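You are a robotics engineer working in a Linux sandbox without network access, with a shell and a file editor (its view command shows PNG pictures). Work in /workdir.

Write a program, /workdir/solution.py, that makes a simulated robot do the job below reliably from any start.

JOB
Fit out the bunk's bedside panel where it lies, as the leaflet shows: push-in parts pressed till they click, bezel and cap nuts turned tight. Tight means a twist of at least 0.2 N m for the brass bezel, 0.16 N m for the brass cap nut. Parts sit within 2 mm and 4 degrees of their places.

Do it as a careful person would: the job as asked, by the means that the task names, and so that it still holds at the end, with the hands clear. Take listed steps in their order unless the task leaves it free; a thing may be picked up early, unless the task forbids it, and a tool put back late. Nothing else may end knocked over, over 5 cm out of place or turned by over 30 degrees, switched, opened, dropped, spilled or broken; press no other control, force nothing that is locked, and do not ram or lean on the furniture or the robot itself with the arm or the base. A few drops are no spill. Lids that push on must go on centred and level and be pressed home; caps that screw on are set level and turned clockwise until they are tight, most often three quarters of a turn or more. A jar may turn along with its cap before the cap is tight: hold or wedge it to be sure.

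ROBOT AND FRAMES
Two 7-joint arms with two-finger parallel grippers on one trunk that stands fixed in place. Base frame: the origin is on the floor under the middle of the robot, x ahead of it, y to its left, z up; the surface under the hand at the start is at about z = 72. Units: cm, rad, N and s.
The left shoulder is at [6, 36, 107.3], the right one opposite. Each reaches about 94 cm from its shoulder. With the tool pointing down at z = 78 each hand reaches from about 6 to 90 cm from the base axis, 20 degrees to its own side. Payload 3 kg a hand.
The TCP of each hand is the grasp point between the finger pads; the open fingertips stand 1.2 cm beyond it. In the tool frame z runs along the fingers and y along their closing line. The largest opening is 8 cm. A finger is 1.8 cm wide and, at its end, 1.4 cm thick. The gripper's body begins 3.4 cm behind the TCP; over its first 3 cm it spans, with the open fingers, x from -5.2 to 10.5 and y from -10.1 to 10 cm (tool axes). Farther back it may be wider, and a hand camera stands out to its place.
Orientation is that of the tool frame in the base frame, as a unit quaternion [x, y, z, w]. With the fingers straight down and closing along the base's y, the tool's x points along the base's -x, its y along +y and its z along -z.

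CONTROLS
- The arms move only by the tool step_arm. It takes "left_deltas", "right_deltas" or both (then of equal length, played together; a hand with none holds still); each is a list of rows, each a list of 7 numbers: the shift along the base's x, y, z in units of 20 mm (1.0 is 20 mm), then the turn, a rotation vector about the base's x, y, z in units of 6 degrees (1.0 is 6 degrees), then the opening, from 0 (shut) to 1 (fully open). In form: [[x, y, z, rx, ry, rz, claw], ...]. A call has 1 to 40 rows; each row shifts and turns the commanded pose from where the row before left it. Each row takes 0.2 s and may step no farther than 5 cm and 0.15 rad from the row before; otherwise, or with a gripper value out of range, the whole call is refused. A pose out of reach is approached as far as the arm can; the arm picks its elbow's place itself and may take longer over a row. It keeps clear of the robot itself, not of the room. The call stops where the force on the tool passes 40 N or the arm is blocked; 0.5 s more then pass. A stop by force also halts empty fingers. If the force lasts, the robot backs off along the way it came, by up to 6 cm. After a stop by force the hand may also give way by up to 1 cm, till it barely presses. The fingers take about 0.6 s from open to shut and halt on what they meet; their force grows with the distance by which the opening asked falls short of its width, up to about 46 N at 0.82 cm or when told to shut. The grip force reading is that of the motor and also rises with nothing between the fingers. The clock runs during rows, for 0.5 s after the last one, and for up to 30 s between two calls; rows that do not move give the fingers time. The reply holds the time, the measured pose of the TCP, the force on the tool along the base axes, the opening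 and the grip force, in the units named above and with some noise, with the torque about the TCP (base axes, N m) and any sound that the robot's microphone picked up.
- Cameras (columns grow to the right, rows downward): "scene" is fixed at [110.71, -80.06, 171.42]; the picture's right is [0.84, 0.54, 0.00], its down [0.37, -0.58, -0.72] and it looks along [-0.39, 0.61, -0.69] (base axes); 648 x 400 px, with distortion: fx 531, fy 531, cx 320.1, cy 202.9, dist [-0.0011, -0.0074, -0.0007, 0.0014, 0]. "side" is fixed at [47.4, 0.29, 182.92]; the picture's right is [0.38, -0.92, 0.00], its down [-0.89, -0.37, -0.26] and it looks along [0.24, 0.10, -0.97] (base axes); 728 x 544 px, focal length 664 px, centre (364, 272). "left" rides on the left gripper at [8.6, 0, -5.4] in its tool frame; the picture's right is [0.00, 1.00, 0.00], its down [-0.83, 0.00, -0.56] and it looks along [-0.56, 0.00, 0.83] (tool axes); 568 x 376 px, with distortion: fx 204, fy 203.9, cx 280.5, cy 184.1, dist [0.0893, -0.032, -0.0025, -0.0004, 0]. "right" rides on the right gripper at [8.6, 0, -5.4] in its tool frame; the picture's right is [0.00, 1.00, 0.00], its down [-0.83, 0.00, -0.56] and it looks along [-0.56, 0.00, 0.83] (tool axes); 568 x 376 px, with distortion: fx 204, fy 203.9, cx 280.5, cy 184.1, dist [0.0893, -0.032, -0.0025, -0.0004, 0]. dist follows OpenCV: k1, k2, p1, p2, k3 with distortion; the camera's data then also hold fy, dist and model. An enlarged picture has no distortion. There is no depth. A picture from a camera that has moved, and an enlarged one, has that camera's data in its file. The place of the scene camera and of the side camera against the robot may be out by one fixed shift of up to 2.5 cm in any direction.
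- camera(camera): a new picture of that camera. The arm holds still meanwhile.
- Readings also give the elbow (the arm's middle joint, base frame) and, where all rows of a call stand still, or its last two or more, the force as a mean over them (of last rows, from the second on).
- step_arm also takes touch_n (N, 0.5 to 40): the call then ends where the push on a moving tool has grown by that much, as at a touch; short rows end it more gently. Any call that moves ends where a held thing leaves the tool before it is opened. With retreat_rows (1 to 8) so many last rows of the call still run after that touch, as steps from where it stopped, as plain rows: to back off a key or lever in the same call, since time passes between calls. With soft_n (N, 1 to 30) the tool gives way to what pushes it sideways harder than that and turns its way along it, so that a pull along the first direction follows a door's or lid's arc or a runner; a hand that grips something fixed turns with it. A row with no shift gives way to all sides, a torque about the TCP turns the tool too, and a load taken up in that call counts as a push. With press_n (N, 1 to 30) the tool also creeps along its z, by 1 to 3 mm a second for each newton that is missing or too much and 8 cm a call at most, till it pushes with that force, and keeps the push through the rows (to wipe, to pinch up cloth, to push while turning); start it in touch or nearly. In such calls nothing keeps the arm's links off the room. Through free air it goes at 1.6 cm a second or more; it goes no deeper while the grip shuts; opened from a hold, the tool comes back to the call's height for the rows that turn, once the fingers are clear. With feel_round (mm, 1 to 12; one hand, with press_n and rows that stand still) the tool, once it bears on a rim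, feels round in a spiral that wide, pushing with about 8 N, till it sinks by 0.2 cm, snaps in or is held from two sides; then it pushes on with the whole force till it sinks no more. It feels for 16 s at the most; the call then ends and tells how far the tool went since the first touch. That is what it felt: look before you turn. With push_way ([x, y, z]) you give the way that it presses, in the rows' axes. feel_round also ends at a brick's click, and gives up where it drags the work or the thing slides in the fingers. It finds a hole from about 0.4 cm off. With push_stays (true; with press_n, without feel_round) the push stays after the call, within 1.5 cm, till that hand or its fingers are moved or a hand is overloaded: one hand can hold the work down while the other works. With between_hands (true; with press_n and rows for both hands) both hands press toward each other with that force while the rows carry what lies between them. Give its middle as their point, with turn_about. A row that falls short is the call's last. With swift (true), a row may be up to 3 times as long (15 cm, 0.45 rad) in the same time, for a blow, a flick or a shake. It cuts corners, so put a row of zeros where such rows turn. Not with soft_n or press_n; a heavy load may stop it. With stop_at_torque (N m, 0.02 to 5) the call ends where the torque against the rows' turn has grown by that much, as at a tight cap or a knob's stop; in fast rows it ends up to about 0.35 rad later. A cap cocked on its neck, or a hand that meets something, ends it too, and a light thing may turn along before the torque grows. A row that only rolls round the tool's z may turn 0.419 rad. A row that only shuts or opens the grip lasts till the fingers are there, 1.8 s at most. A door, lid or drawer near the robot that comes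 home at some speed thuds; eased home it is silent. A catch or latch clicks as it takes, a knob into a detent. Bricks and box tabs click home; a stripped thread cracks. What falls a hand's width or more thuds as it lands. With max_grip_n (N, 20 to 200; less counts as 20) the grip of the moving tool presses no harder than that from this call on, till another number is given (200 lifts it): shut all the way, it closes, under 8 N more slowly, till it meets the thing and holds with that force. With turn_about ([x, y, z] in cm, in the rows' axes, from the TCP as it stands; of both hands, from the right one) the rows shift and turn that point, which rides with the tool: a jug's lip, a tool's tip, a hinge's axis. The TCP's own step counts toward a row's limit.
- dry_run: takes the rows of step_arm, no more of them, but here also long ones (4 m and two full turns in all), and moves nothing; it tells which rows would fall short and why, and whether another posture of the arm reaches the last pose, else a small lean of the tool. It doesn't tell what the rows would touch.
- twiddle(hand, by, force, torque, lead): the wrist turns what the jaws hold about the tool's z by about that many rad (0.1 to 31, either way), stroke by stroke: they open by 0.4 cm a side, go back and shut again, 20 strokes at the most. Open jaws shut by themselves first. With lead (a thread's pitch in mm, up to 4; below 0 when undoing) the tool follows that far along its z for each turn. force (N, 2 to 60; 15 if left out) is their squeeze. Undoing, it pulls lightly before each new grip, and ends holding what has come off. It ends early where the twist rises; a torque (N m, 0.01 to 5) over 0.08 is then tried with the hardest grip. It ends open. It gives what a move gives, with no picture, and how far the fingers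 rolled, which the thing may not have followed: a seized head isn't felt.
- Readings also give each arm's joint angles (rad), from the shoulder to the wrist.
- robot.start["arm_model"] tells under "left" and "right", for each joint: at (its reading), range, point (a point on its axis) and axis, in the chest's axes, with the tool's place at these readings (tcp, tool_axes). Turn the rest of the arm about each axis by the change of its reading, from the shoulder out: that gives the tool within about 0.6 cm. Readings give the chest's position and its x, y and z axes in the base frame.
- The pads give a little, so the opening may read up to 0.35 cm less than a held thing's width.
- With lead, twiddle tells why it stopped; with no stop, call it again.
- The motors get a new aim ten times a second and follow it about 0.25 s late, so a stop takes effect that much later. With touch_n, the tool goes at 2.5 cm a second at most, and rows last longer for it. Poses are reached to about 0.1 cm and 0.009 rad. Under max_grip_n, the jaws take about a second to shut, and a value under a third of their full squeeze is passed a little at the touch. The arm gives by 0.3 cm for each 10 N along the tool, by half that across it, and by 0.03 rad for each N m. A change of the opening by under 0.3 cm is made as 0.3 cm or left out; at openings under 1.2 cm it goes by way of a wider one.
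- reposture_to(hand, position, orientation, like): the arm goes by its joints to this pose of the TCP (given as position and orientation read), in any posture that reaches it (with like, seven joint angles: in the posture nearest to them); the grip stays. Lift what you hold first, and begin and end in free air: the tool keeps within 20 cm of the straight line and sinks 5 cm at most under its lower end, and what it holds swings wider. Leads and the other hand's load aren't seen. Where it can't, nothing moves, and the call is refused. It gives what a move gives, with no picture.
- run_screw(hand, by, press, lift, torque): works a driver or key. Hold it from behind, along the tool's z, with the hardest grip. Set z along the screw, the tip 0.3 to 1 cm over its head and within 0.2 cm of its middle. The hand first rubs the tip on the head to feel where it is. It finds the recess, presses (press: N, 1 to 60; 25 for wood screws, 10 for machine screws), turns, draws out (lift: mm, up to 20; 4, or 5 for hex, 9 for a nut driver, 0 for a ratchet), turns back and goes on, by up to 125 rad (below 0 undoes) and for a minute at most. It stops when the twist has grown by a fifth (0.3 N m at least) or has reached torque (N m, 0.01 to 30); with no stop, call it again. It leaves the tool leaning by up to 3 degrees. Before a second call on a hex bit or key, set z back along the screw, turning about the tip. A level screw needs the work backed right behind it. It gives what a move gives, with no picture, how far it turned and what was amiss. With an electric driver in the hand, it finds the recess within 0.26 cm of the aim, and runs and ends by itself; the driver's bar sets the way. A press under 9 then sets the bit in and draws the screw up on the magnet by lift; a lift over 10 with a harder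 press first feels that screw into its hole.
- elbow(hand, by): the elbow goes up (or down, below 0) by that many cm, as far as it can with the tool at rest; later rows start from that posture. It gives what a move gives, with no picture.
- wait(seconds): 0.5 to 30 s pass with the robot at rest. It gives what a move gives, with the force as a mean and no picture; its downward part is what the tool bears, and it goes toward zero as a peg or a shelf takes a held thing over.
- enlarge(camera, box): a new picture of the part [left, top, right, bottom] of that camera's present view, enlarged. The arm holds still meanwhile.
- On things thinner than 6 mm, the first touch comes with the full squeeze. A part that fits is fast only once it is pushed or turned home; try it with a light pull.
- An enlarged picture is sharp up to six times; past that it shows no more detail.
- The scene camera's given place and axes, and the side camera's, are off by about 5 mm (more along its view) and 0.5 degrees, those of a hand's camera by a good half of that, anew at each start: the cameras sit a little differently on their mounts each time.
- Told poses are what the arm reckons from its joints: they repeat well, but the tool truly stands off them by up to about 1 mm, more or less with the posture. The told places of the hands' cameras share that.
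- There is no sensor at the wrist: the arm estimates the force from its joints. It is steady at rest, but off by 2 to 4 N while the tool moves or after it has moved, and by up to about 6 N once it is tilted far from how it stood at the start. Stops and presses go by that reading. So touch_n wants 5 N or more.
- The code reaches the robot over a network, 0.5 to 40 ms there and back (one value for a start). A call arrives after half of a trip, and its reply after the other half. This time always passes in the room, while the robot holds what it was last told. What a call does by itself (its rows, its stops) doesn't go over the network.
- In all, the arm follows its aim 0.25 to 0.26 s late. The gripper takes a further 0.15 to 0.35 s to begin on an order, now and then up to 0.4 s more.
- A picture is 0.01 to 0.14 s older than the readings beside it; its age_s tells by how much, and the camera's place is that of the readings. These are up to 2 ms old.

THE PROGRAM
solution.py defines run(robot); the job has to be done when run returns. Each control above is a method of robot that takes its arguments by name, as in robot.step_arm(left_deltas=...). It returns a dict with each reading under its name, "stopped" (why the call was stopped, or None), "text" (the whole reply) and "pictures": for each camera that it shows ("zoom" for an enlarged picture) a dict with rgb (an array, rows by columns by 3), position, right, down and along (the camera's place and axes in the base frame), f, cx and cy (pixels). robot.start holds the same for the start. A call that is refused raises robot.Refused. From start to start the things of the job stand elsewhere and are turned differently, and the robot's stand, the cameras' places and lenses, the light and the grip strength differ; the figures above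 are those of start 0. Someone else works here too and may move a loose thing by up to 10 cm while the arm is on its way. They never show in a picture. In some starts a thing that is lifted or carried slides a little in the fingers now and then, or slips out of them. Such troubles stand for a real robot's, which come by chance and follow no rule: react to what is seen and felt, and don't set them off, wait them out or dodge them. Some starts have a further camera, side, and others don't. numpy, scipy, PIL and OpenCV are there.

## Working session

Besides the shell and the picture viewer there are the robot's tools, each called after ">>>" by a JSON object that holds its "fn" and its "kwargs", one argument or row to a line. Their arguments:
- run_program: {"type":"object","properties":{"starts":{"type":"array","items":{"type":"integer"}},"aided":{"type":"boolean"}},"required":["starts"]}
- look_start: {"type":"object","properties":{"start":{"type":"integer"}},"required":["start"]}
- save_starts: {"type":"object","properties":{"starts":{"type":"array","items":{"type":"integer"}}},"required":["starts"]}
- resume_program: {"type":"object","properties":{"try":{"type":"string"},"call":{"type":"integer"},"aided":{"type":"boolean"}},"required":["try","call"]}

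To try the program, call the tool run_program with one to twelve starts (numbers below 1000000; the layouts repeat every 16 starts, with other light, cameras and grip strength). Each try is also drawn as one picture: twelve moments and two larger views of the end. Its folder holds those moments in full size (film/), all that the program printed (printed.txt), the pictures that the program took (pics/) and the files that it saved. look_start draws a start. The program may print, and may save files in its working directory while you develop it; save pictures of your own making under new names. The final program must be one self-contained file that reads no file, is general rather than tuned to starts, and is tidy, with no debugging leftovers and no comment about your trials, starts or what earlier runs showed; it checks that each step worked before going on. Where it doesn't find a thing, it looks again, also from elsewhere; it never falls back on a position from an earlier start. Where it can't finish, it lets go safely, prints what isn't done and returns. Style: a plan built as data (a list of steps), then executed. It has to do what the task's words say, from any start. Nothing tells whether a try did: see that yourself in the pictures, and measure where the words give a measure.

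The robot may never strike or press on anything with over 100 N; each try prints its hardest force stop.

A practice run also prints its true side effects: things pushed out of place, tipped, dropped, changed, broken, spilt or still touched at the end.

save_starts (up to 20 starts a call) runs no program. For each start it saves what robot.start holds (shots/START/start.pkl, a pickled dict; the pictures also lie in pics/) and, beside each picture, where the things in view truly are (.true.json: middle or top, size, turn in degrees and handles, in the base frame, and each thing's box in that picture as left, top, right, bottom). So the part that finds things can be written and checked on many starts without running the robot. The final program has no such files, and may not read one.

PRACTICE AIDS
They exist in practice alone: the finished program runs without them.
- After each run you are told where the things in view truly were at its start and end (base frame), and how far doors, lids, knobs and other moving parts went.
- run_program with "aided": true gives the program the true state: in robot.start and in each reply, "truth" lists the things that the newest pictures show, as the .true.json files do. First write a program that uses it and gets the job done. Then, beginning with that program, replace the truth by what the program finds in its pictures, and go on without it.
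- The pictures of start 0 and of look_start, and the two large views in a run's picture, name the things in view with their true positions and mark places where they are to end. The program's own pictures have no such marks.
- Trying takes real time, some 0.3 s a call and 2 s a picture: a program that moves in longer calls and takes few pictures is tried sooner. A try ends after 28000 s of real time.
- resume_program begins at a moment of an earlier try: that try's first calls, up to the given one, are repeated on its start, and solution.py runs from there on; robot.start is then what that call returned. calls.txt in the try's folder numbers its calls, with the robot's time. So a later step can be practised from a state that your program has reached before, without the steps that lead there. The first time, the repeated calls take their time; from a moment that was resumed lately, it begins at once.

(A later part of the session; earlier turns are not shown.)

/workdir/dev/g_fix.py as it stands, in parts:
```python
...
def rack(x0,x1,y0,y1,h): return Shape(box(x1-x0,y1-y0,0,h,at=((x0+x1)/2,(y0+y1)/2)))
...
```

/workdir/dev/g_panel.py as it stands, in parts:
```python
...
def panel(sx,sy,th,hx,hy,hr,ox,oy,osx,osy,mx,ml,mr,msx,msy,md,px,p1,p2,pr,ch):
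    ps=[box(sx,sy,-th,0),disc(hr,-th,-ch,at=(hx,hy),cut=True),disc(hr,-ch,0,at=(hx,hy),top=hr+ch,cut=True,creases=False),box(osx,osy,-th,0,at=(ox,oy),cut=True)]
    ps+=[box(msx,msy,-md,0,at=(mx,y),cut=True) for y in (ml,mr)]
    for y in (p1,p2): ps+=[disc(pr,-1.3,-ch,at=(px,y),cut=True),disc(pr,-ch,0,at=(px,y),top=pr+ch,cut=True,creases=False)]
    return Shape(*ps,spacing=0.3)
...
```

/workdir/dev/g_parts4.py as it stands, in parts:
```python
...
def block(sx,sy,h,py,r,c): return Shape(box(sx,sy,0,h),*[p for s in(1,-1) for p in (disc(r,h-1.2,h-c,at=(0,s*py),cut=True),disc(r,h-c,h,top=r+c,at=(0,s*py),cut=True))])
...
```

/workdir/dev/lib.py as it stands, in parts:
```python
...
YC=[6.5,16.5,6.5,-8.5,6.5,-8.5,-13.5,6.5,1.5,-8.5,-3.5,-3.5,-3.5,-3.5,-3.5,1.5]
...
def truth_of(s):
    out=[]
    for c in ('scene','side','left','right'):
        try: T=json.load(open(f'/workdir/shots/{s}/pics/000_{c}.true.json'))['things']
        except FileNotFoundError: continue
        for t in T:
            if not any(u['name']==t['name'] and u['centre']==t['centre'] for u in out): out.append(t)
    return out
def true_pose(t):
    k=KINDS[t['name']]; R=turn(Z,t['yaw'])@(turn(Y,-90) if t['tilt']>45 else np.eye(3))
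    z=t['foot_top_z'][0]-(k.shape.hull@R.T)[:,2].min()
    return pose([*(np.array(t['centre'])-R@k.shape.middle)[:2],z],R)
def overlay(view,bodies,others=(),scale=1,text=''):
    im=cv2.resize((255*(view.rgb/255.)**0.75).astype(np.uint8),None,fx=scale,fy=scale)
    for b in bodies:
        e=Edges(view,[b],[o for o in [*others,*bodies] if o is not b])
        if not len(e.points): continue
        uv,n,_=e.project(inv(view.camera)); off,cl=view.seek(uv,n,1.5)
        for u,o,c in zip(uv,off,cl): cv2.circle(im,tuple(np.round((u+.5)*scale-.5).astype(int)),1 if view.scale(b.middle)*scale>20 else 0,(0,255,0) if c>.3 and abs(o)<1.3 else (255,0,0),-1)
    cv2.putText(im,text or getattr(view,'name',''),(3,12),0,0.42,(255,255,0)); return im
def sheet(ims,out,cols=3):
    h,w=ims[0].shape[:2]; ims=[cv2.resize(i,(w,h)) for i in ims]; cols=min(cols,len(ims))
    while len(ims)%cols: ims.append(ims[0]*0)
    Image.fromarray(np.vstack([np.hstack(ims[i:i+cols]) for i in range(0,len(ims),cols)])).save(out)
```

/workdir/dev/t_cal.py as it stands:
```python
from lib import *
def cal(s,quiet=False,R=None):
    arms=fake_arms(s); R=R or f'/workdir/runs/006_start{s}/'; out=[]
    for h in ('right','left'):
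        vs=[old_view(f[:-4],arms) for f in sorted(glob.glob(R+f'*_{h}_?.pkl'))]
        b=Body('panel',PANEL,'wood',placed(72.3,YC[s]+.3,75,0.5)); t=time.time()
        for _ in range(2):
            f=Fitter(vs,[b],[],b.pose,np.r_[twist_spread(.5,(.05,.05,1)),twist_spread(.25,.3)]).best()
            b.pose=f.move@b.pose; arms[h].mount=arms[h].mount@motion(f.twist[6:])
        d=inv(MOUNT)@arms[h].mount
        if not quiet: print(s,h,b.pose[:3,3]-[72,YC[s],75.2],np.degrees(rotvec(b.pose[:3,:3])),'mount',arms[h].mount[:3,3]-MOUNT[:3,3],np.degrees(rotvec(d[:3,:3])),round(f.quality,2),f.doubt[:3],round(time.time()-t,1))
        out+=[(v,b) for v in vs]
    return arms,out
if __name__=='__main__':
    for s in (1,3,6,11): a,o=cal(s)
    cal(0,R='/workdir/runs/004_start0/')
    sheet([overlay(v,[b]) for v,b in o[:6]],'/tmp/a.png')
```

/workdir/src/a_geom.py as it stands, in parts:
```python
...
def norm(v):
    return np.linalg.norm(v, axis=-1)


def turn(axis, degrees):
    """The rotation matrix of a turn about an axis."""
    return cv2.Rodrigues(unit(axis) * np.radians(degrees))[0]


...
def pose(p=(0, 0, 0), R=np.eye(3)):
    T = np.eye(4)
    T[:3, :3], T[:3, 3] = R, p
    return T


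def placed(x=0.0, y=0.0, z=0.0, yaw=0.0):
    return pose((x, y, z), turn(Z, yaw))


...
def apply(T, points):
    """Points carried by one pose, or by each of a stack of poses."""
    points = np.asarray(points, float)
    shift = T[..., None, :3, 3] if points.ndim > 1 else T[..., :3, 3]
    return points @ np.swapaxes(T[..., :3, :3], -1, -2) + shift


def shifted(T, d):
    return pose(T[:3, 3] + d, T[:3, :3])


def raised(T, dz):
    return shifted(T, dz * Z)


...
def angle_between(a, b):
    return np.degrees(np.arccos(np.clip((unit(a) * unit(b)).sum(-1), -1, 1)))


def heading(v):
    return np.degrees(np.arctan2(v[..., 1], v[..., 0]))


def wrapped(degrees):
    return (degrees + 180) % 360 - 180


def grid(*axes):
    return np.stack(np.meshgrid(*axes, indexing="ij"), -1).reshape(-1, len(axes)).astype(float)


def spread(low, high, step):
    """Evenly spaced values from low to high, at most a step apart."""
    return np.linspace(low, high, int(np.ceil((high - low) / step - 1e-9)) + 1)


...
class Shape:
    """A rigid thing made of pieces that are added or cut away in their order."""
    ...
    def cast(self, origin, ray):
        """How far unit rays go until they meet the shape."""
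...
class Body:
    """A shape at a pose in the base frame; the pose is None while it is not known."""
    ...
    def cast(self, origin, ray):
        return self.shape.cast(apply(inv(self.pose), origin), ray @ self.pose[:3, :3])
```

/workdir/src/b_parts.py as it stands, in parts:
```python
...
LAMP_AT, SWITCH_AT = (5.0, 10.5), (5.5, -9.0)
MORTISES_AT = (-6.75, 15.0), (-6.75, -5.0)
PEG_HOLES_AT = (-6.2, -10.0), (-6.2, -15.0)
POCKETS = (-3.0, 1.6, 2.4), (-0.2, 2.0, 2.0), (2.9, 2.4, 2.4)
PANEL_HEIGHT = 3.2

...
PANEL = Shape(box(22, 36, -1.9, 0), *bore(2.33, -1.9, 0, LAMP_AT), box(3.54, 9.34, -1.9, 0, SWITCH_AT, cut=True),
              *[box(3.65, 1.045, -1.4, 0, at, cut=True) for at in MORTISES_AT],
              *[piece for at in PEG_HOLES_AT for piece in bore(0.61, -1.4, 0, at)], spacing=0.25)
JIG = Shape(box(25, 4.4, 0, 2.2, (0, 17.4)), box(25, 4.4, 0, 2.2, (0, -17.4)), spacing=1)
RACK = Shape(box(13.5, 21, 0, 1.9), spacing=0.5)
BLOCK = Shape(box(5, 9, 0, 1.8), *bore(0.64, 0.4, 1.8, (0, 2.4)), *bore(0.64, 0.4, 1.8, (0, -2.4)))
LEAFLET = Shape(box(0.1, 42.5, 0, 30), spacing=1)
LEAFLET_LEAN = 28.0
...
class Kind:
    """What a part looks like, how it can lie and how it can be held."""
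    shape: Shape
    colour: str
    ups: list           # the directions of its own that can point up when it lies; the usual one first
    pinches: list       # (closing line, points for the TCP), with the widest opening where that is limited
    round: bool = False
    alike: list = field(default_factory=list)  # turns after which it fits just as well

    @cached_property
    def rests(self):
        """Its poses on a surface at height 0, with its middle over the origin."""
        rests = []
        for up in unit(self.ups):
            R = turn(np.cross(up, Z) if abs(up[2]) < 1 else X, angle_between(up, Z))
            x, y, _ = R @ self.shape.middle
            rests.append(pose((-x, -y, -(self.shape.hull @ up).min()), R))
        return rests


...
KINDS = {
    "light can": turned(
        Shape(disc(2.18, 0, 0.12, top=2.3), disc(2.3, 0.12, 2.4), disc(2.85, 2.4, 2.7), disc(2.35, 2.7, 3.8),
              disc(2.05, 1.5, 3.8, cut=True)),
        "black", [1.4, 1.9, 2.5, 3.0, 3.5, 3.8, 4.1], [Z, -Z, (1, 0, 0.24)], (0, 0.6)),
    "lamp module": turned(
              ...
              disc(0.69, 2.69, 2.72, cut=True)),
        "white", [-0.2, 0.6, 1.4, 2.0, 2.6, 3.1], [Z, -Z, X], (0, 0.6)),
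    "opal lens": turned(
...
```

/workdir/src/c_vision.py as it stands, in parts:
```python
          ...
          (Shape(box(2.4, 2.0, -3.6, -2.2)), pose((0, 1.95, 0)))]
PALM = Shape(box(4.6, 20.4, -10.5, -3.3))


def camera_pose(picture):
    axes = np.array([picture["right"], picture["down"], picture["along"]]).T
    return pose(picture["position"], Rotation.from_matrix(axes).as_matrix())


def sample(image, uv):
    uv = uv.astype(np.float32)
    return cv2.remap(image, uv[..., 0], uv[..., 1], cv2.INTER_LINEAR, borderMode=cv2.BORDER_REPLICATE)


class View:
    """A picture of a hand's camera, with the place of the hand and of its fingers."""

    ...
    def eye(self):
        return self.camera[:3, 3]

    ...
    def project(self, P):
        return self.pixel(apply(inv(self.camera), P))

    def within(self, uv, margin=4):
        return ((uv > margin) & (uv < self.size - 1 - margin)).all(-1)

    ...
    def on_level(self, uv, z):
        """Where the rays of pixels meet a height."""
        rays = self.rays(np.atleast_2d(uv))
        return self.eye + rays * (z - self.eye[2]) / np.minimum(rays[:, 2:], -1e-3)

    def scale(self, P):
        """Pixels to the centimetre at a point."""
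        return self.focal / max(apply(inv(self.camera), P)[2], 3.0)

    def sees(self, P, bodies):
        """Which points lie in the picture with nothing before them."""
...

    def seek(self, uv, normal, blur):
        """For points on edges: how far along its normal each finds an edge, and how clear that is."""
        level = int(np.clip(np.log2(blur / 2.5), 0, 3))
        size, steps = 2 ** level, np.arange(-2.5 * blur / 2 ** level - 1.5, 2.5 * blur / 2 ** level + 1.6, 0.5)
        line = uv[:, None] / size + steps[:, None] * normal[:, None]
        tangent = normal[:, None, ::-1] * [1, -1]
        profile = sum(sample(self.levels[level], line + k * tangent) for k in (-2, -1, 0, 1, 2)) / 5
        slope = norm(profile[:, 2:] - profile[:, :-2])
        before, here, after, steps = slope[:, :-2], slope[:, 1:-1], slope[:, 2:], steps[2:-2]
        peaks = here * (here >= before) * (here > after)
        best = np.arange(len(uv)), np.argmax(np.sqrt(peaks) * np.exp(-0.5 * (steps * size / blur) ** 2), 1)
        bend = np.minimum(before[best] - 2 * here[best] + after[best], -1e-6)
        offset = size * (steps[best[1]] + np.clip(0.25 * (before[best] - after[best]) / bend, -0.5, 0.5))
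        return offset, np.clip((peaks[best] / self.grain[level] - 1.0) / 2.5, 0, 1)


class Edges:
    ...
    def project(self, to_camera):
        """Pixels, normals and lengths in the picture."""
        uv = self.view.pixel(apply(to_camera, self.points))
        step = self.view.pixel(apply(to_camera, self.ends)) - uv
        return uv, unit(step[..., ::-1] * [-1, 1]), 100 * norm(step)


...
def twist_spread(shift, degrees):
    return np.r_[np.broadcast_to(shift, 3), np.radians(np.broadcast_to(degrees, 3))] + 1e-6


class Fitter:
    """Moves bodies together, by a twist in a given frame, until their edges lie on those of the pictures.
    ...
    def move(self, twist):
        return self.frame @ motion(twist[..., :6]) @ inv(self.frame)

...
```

```bash
cd /workdir; python - <<'EOF'
s=open('src/b_parts.py').read()
s=s.replace('''"white", [-0.2, 0.6, 1.4''','''"metal", [-0.2, 0.6, 1.4''')
open('src/b_parts.py','w').write(s)
s=open('src/c_vision.py').read()
s=s.replace('''PALM = Shape(box(4.6, 20.4, -10.5, -3.3))
''','''PALM = Shape(box(4.6, 20.4, -10.5, -3.3))

# Log of red to green, of blue to green and of green, against the table's: the mean, then the spread.
HUES = {"table": ((0.0, 0.0, -0.1), (0.04, 0.035, 0.5)), "black": ((0.15, 0.12, -0.8), (0.05, 0.05, 0.5)),
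        "white": ((0.16, 0.08, 0.5), (0.05, 0.05, 0.35)), "wood": ((0.3, -0.14, 0.3), (0.05, 0.05, 0.4)),
        "brown": ((0.37, -0.03, -0.15), (0.06, 0.05, 0.35)), "brass": ((0.33, -0.65, 0.0), (0.1, 0.25, 0.6)),
        "orange": ((0.8, -0.45, -0.3), (0.2, 0.25, 0.6)), "blue": ((-0.15, 0.5, -0.4), (0.13, 0.16, 0.6))}
# How far a hue in the picture speaks for a thing of a colour; hues that are not named speak against it.
SHOWS = {"black": {"black": 1, "white": -0.3}, "white": {"white": 1, "black": 0.2},
         "metal": {"white": 1, "brass": 1, "wood": 0.5, "black": 0.2, "table": -0.1},
         "wood": {"wood": 1, "brown": 0.3, "brass": 0}, "brown": {"brown": 1, "wood": -0.2, "black": -0.3},
         "brass": {"brass": 1, "wood": 0.3, "white": 0}, "orange": {"orange": 1, "brown": 0},
         "blue": {"blue": 1, "black": 0}, "table": {"table": 1}}
SPEAKS = {colour: np.array([hues.get(hue, -1) for hue in HUES], np.float32) for colour, hues in SHOWS.items()}
''')
s=s.replace('''    def seek(self, uv''','''    @cached_property
    def hues(self):
        """How likely each hue is at each pixel of the half-size picture."""
        r, g, b = np.moveaxis(np.log((self.levels[1] / self.arm.table_rgb + 0.07) / 1.07), 2, 0)
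        features = np.dstack([r - g, b - g, g])
        odds = np.dstack([(1 + (((features - mean) / sigma) ** 2).sum(2) / 6) ** -4.5 / np.prod(sigma)
                          for mean, sigma in HUES.values()])
        return (odds / odds.sum(2, keepdims=True)).astype(np.float32)

    def seek(self, uv''')
open('src/c_vision.py','w').write(s)
EOF
cat > src/d_world.py <<'EOF'


# --------------------------------------------------- what is known to be where

@dataclass(eq=False)
class Part(Body):
    kind: Kind = None
    fitted: bool = False
    sightings: list = field(default_factory=list)  # the views of it since it last moved


class World:
    def __init__(self):
        self.table_z = 72.0
        self.panel = Body("panel", PANEL, "wood")
        self.leaflet = Body("leaflet", LEAFLET, "white")
        self.rack, self.block = Body("rack", RACK, "black"), Body("peg block", BLOCK, "black")
        self.jig = Body("jig", JIG, "black")
        self.parts = [Part(step.part, KINDS[step.part].shape, KINDS[step.part].colour, kind=KINDS[step.part])
                      for step in PLAN]

    @property
    def fixtures(self):
        return [b for b in (self.panel, self.jig, self.rack, self.block, self.leaflet) if b.pose is not None]

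    def bodies(self, but=()):
        return [b for b in self.fixtures + self.parts if b.pose is not None and b not in but]

    def loose(self, name=None):
        return [p for p in self.parts if not p.fitted and name in (None, p.name)]

    def set_panel(self, T):
        self.panel.pose, self.jig.pose = T, raised(T, -PANEL_HEIGHT)
        self.table_z = self.jig.pose[2, 3]


class Scan:
    """A view held against the bodies that are known: what it shows that they do not explain."""

    def __init__(self, view, world, but=()):
        self.view, self.world, self.known = view, world, world.bodies(but)
        rows, columns = view.hues.shape[:2]
        self.uv = 2 * grid(range(rows), range(columns))[:, ::-1]
        rays = view.rays(self.uv)
        depths = np.array([(world.table_z - view.eye[2]) / np.minimum(rays[:, 2], -1e-3)]
                          + [body.cast(view.eye, rays) for body in self.known + view.hand])
        self.depth = depths.min(0).reshape(rows, columns).astype(np.float32)
        self.hits = view.eye + self.depth[..., None] * rays.reshape(rows, columns, 3)
        label = depths.argmin(0).reshape(rows, columns)
        colours = ["table"] + [body.colour for body in self.known + view.hand]
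        pixels = view.focal / np.median(self.depth) / 2
        self.kernel = np.ones((2 * int(0.2 * pixels + 1) + 1,) * 2, np.uint8)
        self.blind = self.grown(label > len(self.known))
        for i, body in enumerate(self.known, 1):
            if body is world.leaflet:
                self.blind |= self.grown(label == i)
            if body is world.panel:
                self.blind |= (label == i) & (self.hits[..., 2] < body.pose[2, 3] - 0.15)
        expected = np.zeros(view.hues.shape, bool)
        for colour in set(colours) - {"hand"}:
            expected |= self.grown(np.equal(colours, colour)[label])[..., None] & (SPEAKS[colour] > 0)
        self.odd = view.hues * ~expected * ~self.blind[..., None]
        self.open_table = label == 0

    def grown(self, mask):
        return cv2.dilate(mask.astype(np.uint8), self.kernel) > 0

    def on_table(self):
        """The pixels that show the table or what stands on it."""
        x, y = self.hits[..., 0], self.hits[..., 1]
        green = (self.view.hues[..., 0] > 0.8) & (x > 35) & (x < 120) & (abs(y) < 90) & ~self.blind
        _, label, stats, _ = cv2.connectedComponentsWithStats(green.astype(np.uint8), connectivity=4)
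        large = green & (stats[label, cv2.CC_STAT_AREA] > 0.1 * stats[1:, cv2.CC_STAT_AREA].max(initial=0))
        mask = (~self.open_table).astype(np.uint8)
        if large.any():
            cv2.fillConvexPoly(mask, cv2.convexHull(cv2.findNonZero(large.astype(np.uint8))), 1)
        return cv2.erode(mask, np.ones((3, 3), np.uint8)) > 0

    def blobs(self, colours):
        """Unexplained patches that things of these colours could make, the largest first."""
        found, on_table = [], self.on_table()
        for hue in {hue for colour in colours for hue in np.flatnonzero(SPEAKS[colour] == 1)[:1]}:
            mask = (self.odd[..., hue] > 0.5) & on_table
            count, label = cv2.connectedComponents(cv2.morphologyEx(mask.astype(np.uint8), cv2.MORPH_CLOSE,
                                                                    self.kernel))
            for i in range(1, count):
                where = (label == i) & mask
                area = ((2 * self.depth[where] / self.view.focal) ** 2).sum()
                if area > 0.9:
                    found.append(Blob(hue, area, self.uv[where.ravel()], self.hits[where]))
        return sorted(found, key=lambda blob: -blob.area)

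    def silhouette(self, body, count=700):
        """Points that fill a body's outline, points just around it, and the area that each stands for."""
        uv = self.view.project(apply(body.pose, body.shape.corners))
        step = np.sqrt(np.prod(np.ptp(uv, axis=0)) / count)
        us, vs = (np.arange(low - 2 * step, high + 2 * step, step) for low, high in zip(uv.min(0), uv.max(0)))
        rays = self.view.rays(grid(us, vs))
        depth = body.cast(self.view.eye, rays).reshape(len(us), len(vs)).astype(np.float32)
        inside = np.isfinite(depth)
        beside = cv2.erode(np.minimum(depth, 1e4), np.ones((5, 5), np.uint8))
        around = (beside < 1e3) & (cv2.dilate(inside.astype(np.uint8), np.ones((3, 3), np.uint8)) == 0)
        return (self.view.eye + rays[inside.ravel()] * depth[inside, None],
                self.view.eye + rays[around.ravel()] * beside[around, None],
                (step / self.view.scale(body.middle)) ** 2)

    def support(self, colour):
        """For each pixel: how it speaks for a thing of that colour, how much of it is new, and its depth."""
        speaks = SPEAKS[colour]
        new = self.odd @ np.maximum(speaks, 0)
        return np.dstack([new + self.view.hues @ np.minimum(speaks, 0) * ~self.blind, new, self.depth])

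    def cover(self, body, support, shifts=np.zeros((1, 3)), count=700):
        """For each shift of a body: the area that speaks for it, the area in sight, and the whole area."""
        inside, around, area = self.silhouette(body, count)
        P = np.vstack([inside, around])[None] + shifts[:, None]
        uv = self.view.project(P)
        speaks, new, depth = np.moveaxis(sample(support, uv / 2), 2, 0)
        seen = self.view.within(uv, 0) & (norm(P - self.view.eye) < depth + 0.3)
        n = len(inside)
        score = (speaks * seen)[:, :n].sum(1) - 0.5 * (new * seen)[:, n:].sum(1)
        return score * area, seen[:, :n].sum(1) * area, n * area

    def shows(self, part):
        """Whether a part is at its place, or None where too little of that place is in sight."""
        if not self.view.within(self.view.project(part.middle)):
            return None
        inside = self.silhouette(part)[0]
        seen = self.view.sees(inside, [body for body in self.known if body is not part])
        if seen.mean() < 0.7:
            return None
        speaks = self.view.hues @ np.maximum(SPEAKS[part.colour], 0)
        return sample(speaks, self.view.project(inside[seen])[None] / 2).mean() > 0.2


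@dataclass
class Blob:
    hue: int
    area: float
    uv: np.ndarray
    behind: np.ndarray  # the points of the known surfaces that its pixels hide

    def levels(self, world):
        """The heights of the surfaces that it may lie on."""
        tops = [world.panel.pose[2, 3]] + [b.pose[2, 3] + b.shape.high[2] for b in (world.rack, world.block)]
        shares = [(np.abs(self.behind[:, 2] - z) < 0.03).mean() for z in tops]
        return [world.table_z] * (sum(shares) < 0.9) + [z for z, share in zip(tops, shares) if share > 0.3]


@dataclass
class Match:
    name: str
    pose: np.ndarray
    score: float
    cover: float = 0.0
    quality: float = 0.0
    in_sight: float = 0.0

    @property
    def good(self):
        return self.quality > 0.4 and self.cover > 0.25 and self.in_sight > 0.55


def settle_lying(views, body, others, shift=0.2, degrees=3.0, lift=0.04, lean=0.3):
    """Fits a body that lies on a level surface."""
    frame = pose(body.middle)
    return Fitter(views, [body], others, frame, twist_spread((shift, shift, lift), (lean, lean, degrees))).best()


def candidates(scan, blob, name):
    """The best few ways in which a kind of part covers a blob."""
    kind, view = KINDS[name], scan.view
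    support, found = scan.support(kind.colour), []
    for z, (i, rest) in itertools.product(blob.levels(scan.world), enumerate(kind.rests)):
        spots = view.on_level(blob.uv, z + apply(rest, kind.shape.middle)[2])[:, :2]
        centre = spots.mean(0)
        reach = np.clip(np.ptp(spots, axis=0) / 2 - 0.3 * kind.shape.radius, 0.8, 5)
        step = max(0.27, np.sqrt(np.prod(reach) / 40))
        shifts = grid(*[spread(-r, r, step) for r in reach], [0])
        spins = kind.round and abs(rest[2, 2]) > 0.99
        yaws = [0] if spins else np.arange(0, 360, 15 if kind.shape.radius < 4 else 6)
        ways = []
        for yaw in yaws:
            body = Body(name, kind.shape, kind.colour, placed(*centre, z, yaw) @ rest)
            scores = scan.cover(body, support, shifts, 250)[0]
            ways.append((scores.max(), yaw, shifted(body.pose, shifts[scores.argmax()])))
        for _ in range(4):
            if ways:
                score, yaw, T = max(ways, key=lambda way: way[0])
                found.append(Match(name, T, score))
                ways = [way for way in ways if abs(wrapped(way[1] - yaw)) > 60]
    return found


def judged(scan, match):
    """A candidate after its edges were fitted, with a score of edges and colour together."""
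    kind, view = KINDS[match.name], scan.view
    body = Body(match.name, kind.shape, kind.colour, match.pose)
    fit = settle_lying([view], body, scan.known, 0.25, 5.0)
    body.pose = fit.move @ body.pose
    (area,), (seen,), whole = scan.cover(body, scan.support(kind.colour))
    usual = angle_between(body.pose[2, :3], kind.rests[0][2, :3]) < 20
    score = fit.evidence / view.scale(body.middle) + 1.5 * area + 1.0 * usual
    return Match(match.name, body.pose, score, area / (seen + 0.1), fit.quality, seen / (whole + 0.1))


def identify(scan, blob, names):
    """The kind of part and the pose that explain a blob best."""
    found = [match for name in names if SPEAKS[KINDS[name].colour][blob.hue] == 1
             for match in candidates(scan, blob, name)]
    tried = []
    for match in sorted(found, key=lambda match: -match.score):
        first = all(other.name != match.name for other in tried)
        if match.score > 0.4 and len(tried) < 14 and (first or match.score > 0.7 * tried[0].score):
            tried.append(match)
    return max((judged(scan, match) for match in tried), key=lambda match: match.score, default=None)


def find_large(scans, body, frame, shifts, yaws):
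    """The pose at which a large body best covers its colour, among shifts and turns in a frame."""
    best, supports = (-np.inf, None), [scan.support(body.colour) for scan in scans]
    shifts = np.c_[shifts, 0 * shifts[:, 0]] @ frame[:3, :3].T
    for yaw in yaws:
        T = frame @ placed(yaw=yaw) @ body.pose
        scores = sum(scan.cover(body.at(T), support, shifts, 500)[0] for scan, support in zip(scans, supports))
        best = max(best, (scores.max(), shifted(T, shifts[scores.argmax()])), key=lambda pair: pair[0])
    return best
EOF
cat > src/b_plan.py <<'EOF'


# ----------------------------------------------------------------- the plan

@dataclass
class Step:
    """One part to fit. Poses and points are in the panel's frame, whose origin is the middle of its top."""
    part: str
    seat: np.ndarray    # the part's pose when it is home
    travel: float       # how far it goes from first entering until it is home
    how: str = "click"  # "click", "lay" or "screw"
    hold: float = None  # how far it has to be in before it may be let go; all the way if not given
    presses: tuple = ((0, 0),)  # where on its top a fingertip presses it home, in its own frame
    torque: float = 0.0
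    pitch: float = 0.0  # mm


def seat(at, z, dx=0.0, dy=0.0):
    return placed(at[0] + dx, at[1] + dy, z, -90)


PLAN = [
    Step("mounting frame", seat(SWITCH_AT, -2.65), 2.65, hold=1.2, presses=((-1.7, 0), (1.25, 0))),
    Step("light can", seat(LAMP_AT, -2.4), 2.4, hold=1.2, presses=((0, 0),)),
    Step("rocker insert", seat(SWITCH_AT, -1.25, dy=3.0), 2.0, hold=1.0),
    Step("charging insert", seat(SWITCH_AT, -1.25, dy=0.2), 2.0, hold=1.0),
    Step("dimmer insert", seat(SWITCH_AT, -1.25, dy=-2.9), 2.0, hold=1.0),
    Step("lamp module", seat(LAMP_AT, -0.9), 2.3, hold=1.2),
    Step("switch cover", seat(SWITCH_AT, 0.0), 1.0, hold=0.5),
    Step("opal lens", seat(LAMP_AT, 1.1), 0.8, hold=0.4),
    Step("dimmer knob", seat(SWITCH_AT, 1.7, dy=-2.9), 0.9, hold=0.5),
    Step("brass bezel", seat(LAMP_AT, 0.3), 1.1, "screw", torque=0.2, pitch=2.0),
    Step("left ledge bracket", seat(MORTISES_AT[0], 0.0), 1.4, hold=0.9),
    Step("right ledge bracket", seat(MORTISES_AT[1], 0.0), 1.4, hold=0.9),
    Step("ledge board", seat((-8.75, 5.0), 0.0), 5.0, hold=3.0),
    Step("book bar", seat((-4.75, 5.0), 5.0), 2.0, "lay", hold=1.2),
    Step("brass cap nut", seat(MORTISES_AT[0], 6.0, dx=2.0), 1.0, "screw", torque=0.16, pitch=1.0),
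    Step("brass cap nut", seat(MORTISES_AT[1], 6.0, dx=2.0), 1.0, "screw", torque=0.16, pitch=1.0),
    Step("peg", seat(PEG_HOLES_AT[0], -1.4), 1.4, hold=0.8),
    Step("peg", seat(PEG_HOLES_AT[1], -1.4), 1.4, hold=0.8),
]
EOF
sed -i 's/^PANEL_HEIGHT = 3.2/PANEL_HEIGHT = 3.15/' src/b_parts.py
cat > dev/t_find.py <<'EOF'
from t_cal import *
def table_rgb(view):
    uv=view.project(grid(spread(55,90,1),spread(-55,55,1),[72])); uv=uv[view.sees(grid(spread(55,90,1),spread(-55,55,1),[72]),[])]
    return np.median(sample(view.levels[0],uv[None])[0],0)
def setup(s):
    arms,o=cal(s,True,'/workdir/runs/004_start0/' if s==0 else None); vs={v.name:v for v,b in o}
    for h in arms: arms[h].table_rgb=table_rgb(vs.get(f'sur_{h}_1') or vs[f'panel_{h}_3'])
    return arms,vs
def furnish(w,yc):
    w.set_panel(placed(72,yc,75.15)); w.rack.pose=placed(78.25,yc+32,72); w.block.pose=placed(80,yc-29.5,72)
if __name__=='__main__':
  ims=[]
  for s in (1,3,6,11):
    arms,vs=setup(s); print(s,[a.table_rgb for a in arms.values()]); w=World(); t=time.time()
    two=[vs['sur_left_1'],vs['sur_right_1']]
    sc,T=find_large([Scan(v,w) for v in two],w.panel.at(placed(z=PANEL_HEIGHT)),placed(72,0,72),grid(spread(-8,8,1),spread(-28,28,1)),spread(-30,30,5))
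    print('panel',sc,T[:3,3]-[72,YC[s],75.15],heading(T[:3,0]),time.time()-t)
    furnish(w,YC[s]); t=time.time()
    sc,T=find_large([Scan(v,w) for v in two],w.leaflet.at(pose(R=turn(Y,LEAFLET_LEAN))),placed(95,YC[s],72),grid(spread(-6,8,1),spread(-12,12,1)),spread(-21,21,3))
    print('leaflet',sc,T[:3,3],heading(T[:3,1])-90,time.time()-t); w.leaflet.pose=T
    f=settle_lying(two,w.leaflet,w.bodies([w.leaflet]),.6,1.5,.1,.5); w.leaflet.pose=T=f.move@T; print('   ',T[:3,3],heading(T[:3,1])-90,f.quality)
    for p,tr in zip(w.parts,PLAN):
        if 'ledge' in p.name: p.pose=true_pose([t for t in truth_of(s) if t['name']==p.name][0])
    for n in ('sur_right_1','sur_right_2','sur_left_1','sur_left_2'):
        v=vs[n]; t=time.time(); sc=Scan(v,w); bl=sc.blobs({k.colour for k in KINDS.values()}-{'wood'})
        im=overlay(v,[w.leaflet])
        for b in bl:
            for u in b.uv: im[int(u[1]),int(u[0])]=(255,0,255)
            cv2.putText(im,list(HUES)[b.hue][:3]+f'{b.area:.0f}',tuple(b.uv.max(0).astype(int)),0,.35,(0,255,255))
        ims.append(im)
  sheet(ims,'/tmp/a.png',4)
EOF
cd dev; python t_find.py
```

```text
1 [array([ 92.084, 104.784,  86.613], dtype=float32), array([109.025, 124.797, 103.26 ], dtype=float32)]
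panel 1327.6707419886843 [ 0.  -0.5  0. ] 0.0 0.9888186454772949
leaflet 310.7204761049188 [102.    9.5  72. ] 21.0 0.45255184173583984
    [101.976   9.309  71.999] 20.938988797724022 0.3442926889810581
3 [array([106.071, 119.625,  99.307], dtype=float32), array([101.819, 112.948,  92.945], dtype=float32)]
panel 1394.915798677363 [0.  0.5 0. ] 0.0 0.907120943069458
leaflet 278.32979128500745 [ 93.  -12.5  72. ] 3.0 0.4645810127258301
    [ 94.387 -12.828  72.036] -1.0776776874423604 0.651806975287816
6 [array([ 91.913, 108.523,  91.779], dtype=float32), array([ 89.866, 101.956,  85.648], dtype=float32)]
panel 1353.873478544916 [0.  0.5 0. ] 0.0 0.8879044055938721
leaflet 326.2702156423521 [ 93.  -18.5  72. ] -2.999999999999986 0.45110630989074707
    [ 94.227 -19.198  72.017] 1.9832045228831134 0.7716444802636391
11 [array([128.964, 148.23 , 131.08 ], dtype=float32), array([113.358, 127.86 , 113.674], dtype=float32)]
panel 624.6203383305187 [0.  0.5 0. ] 0.0 0.9751002788543701
leaflet 283.1347810351209 [89.   4.5 72. ] -9.0 0.5022883415222168
    [89.588  3.147 72.093] -5.14085368589005 0.8243715974745318
```

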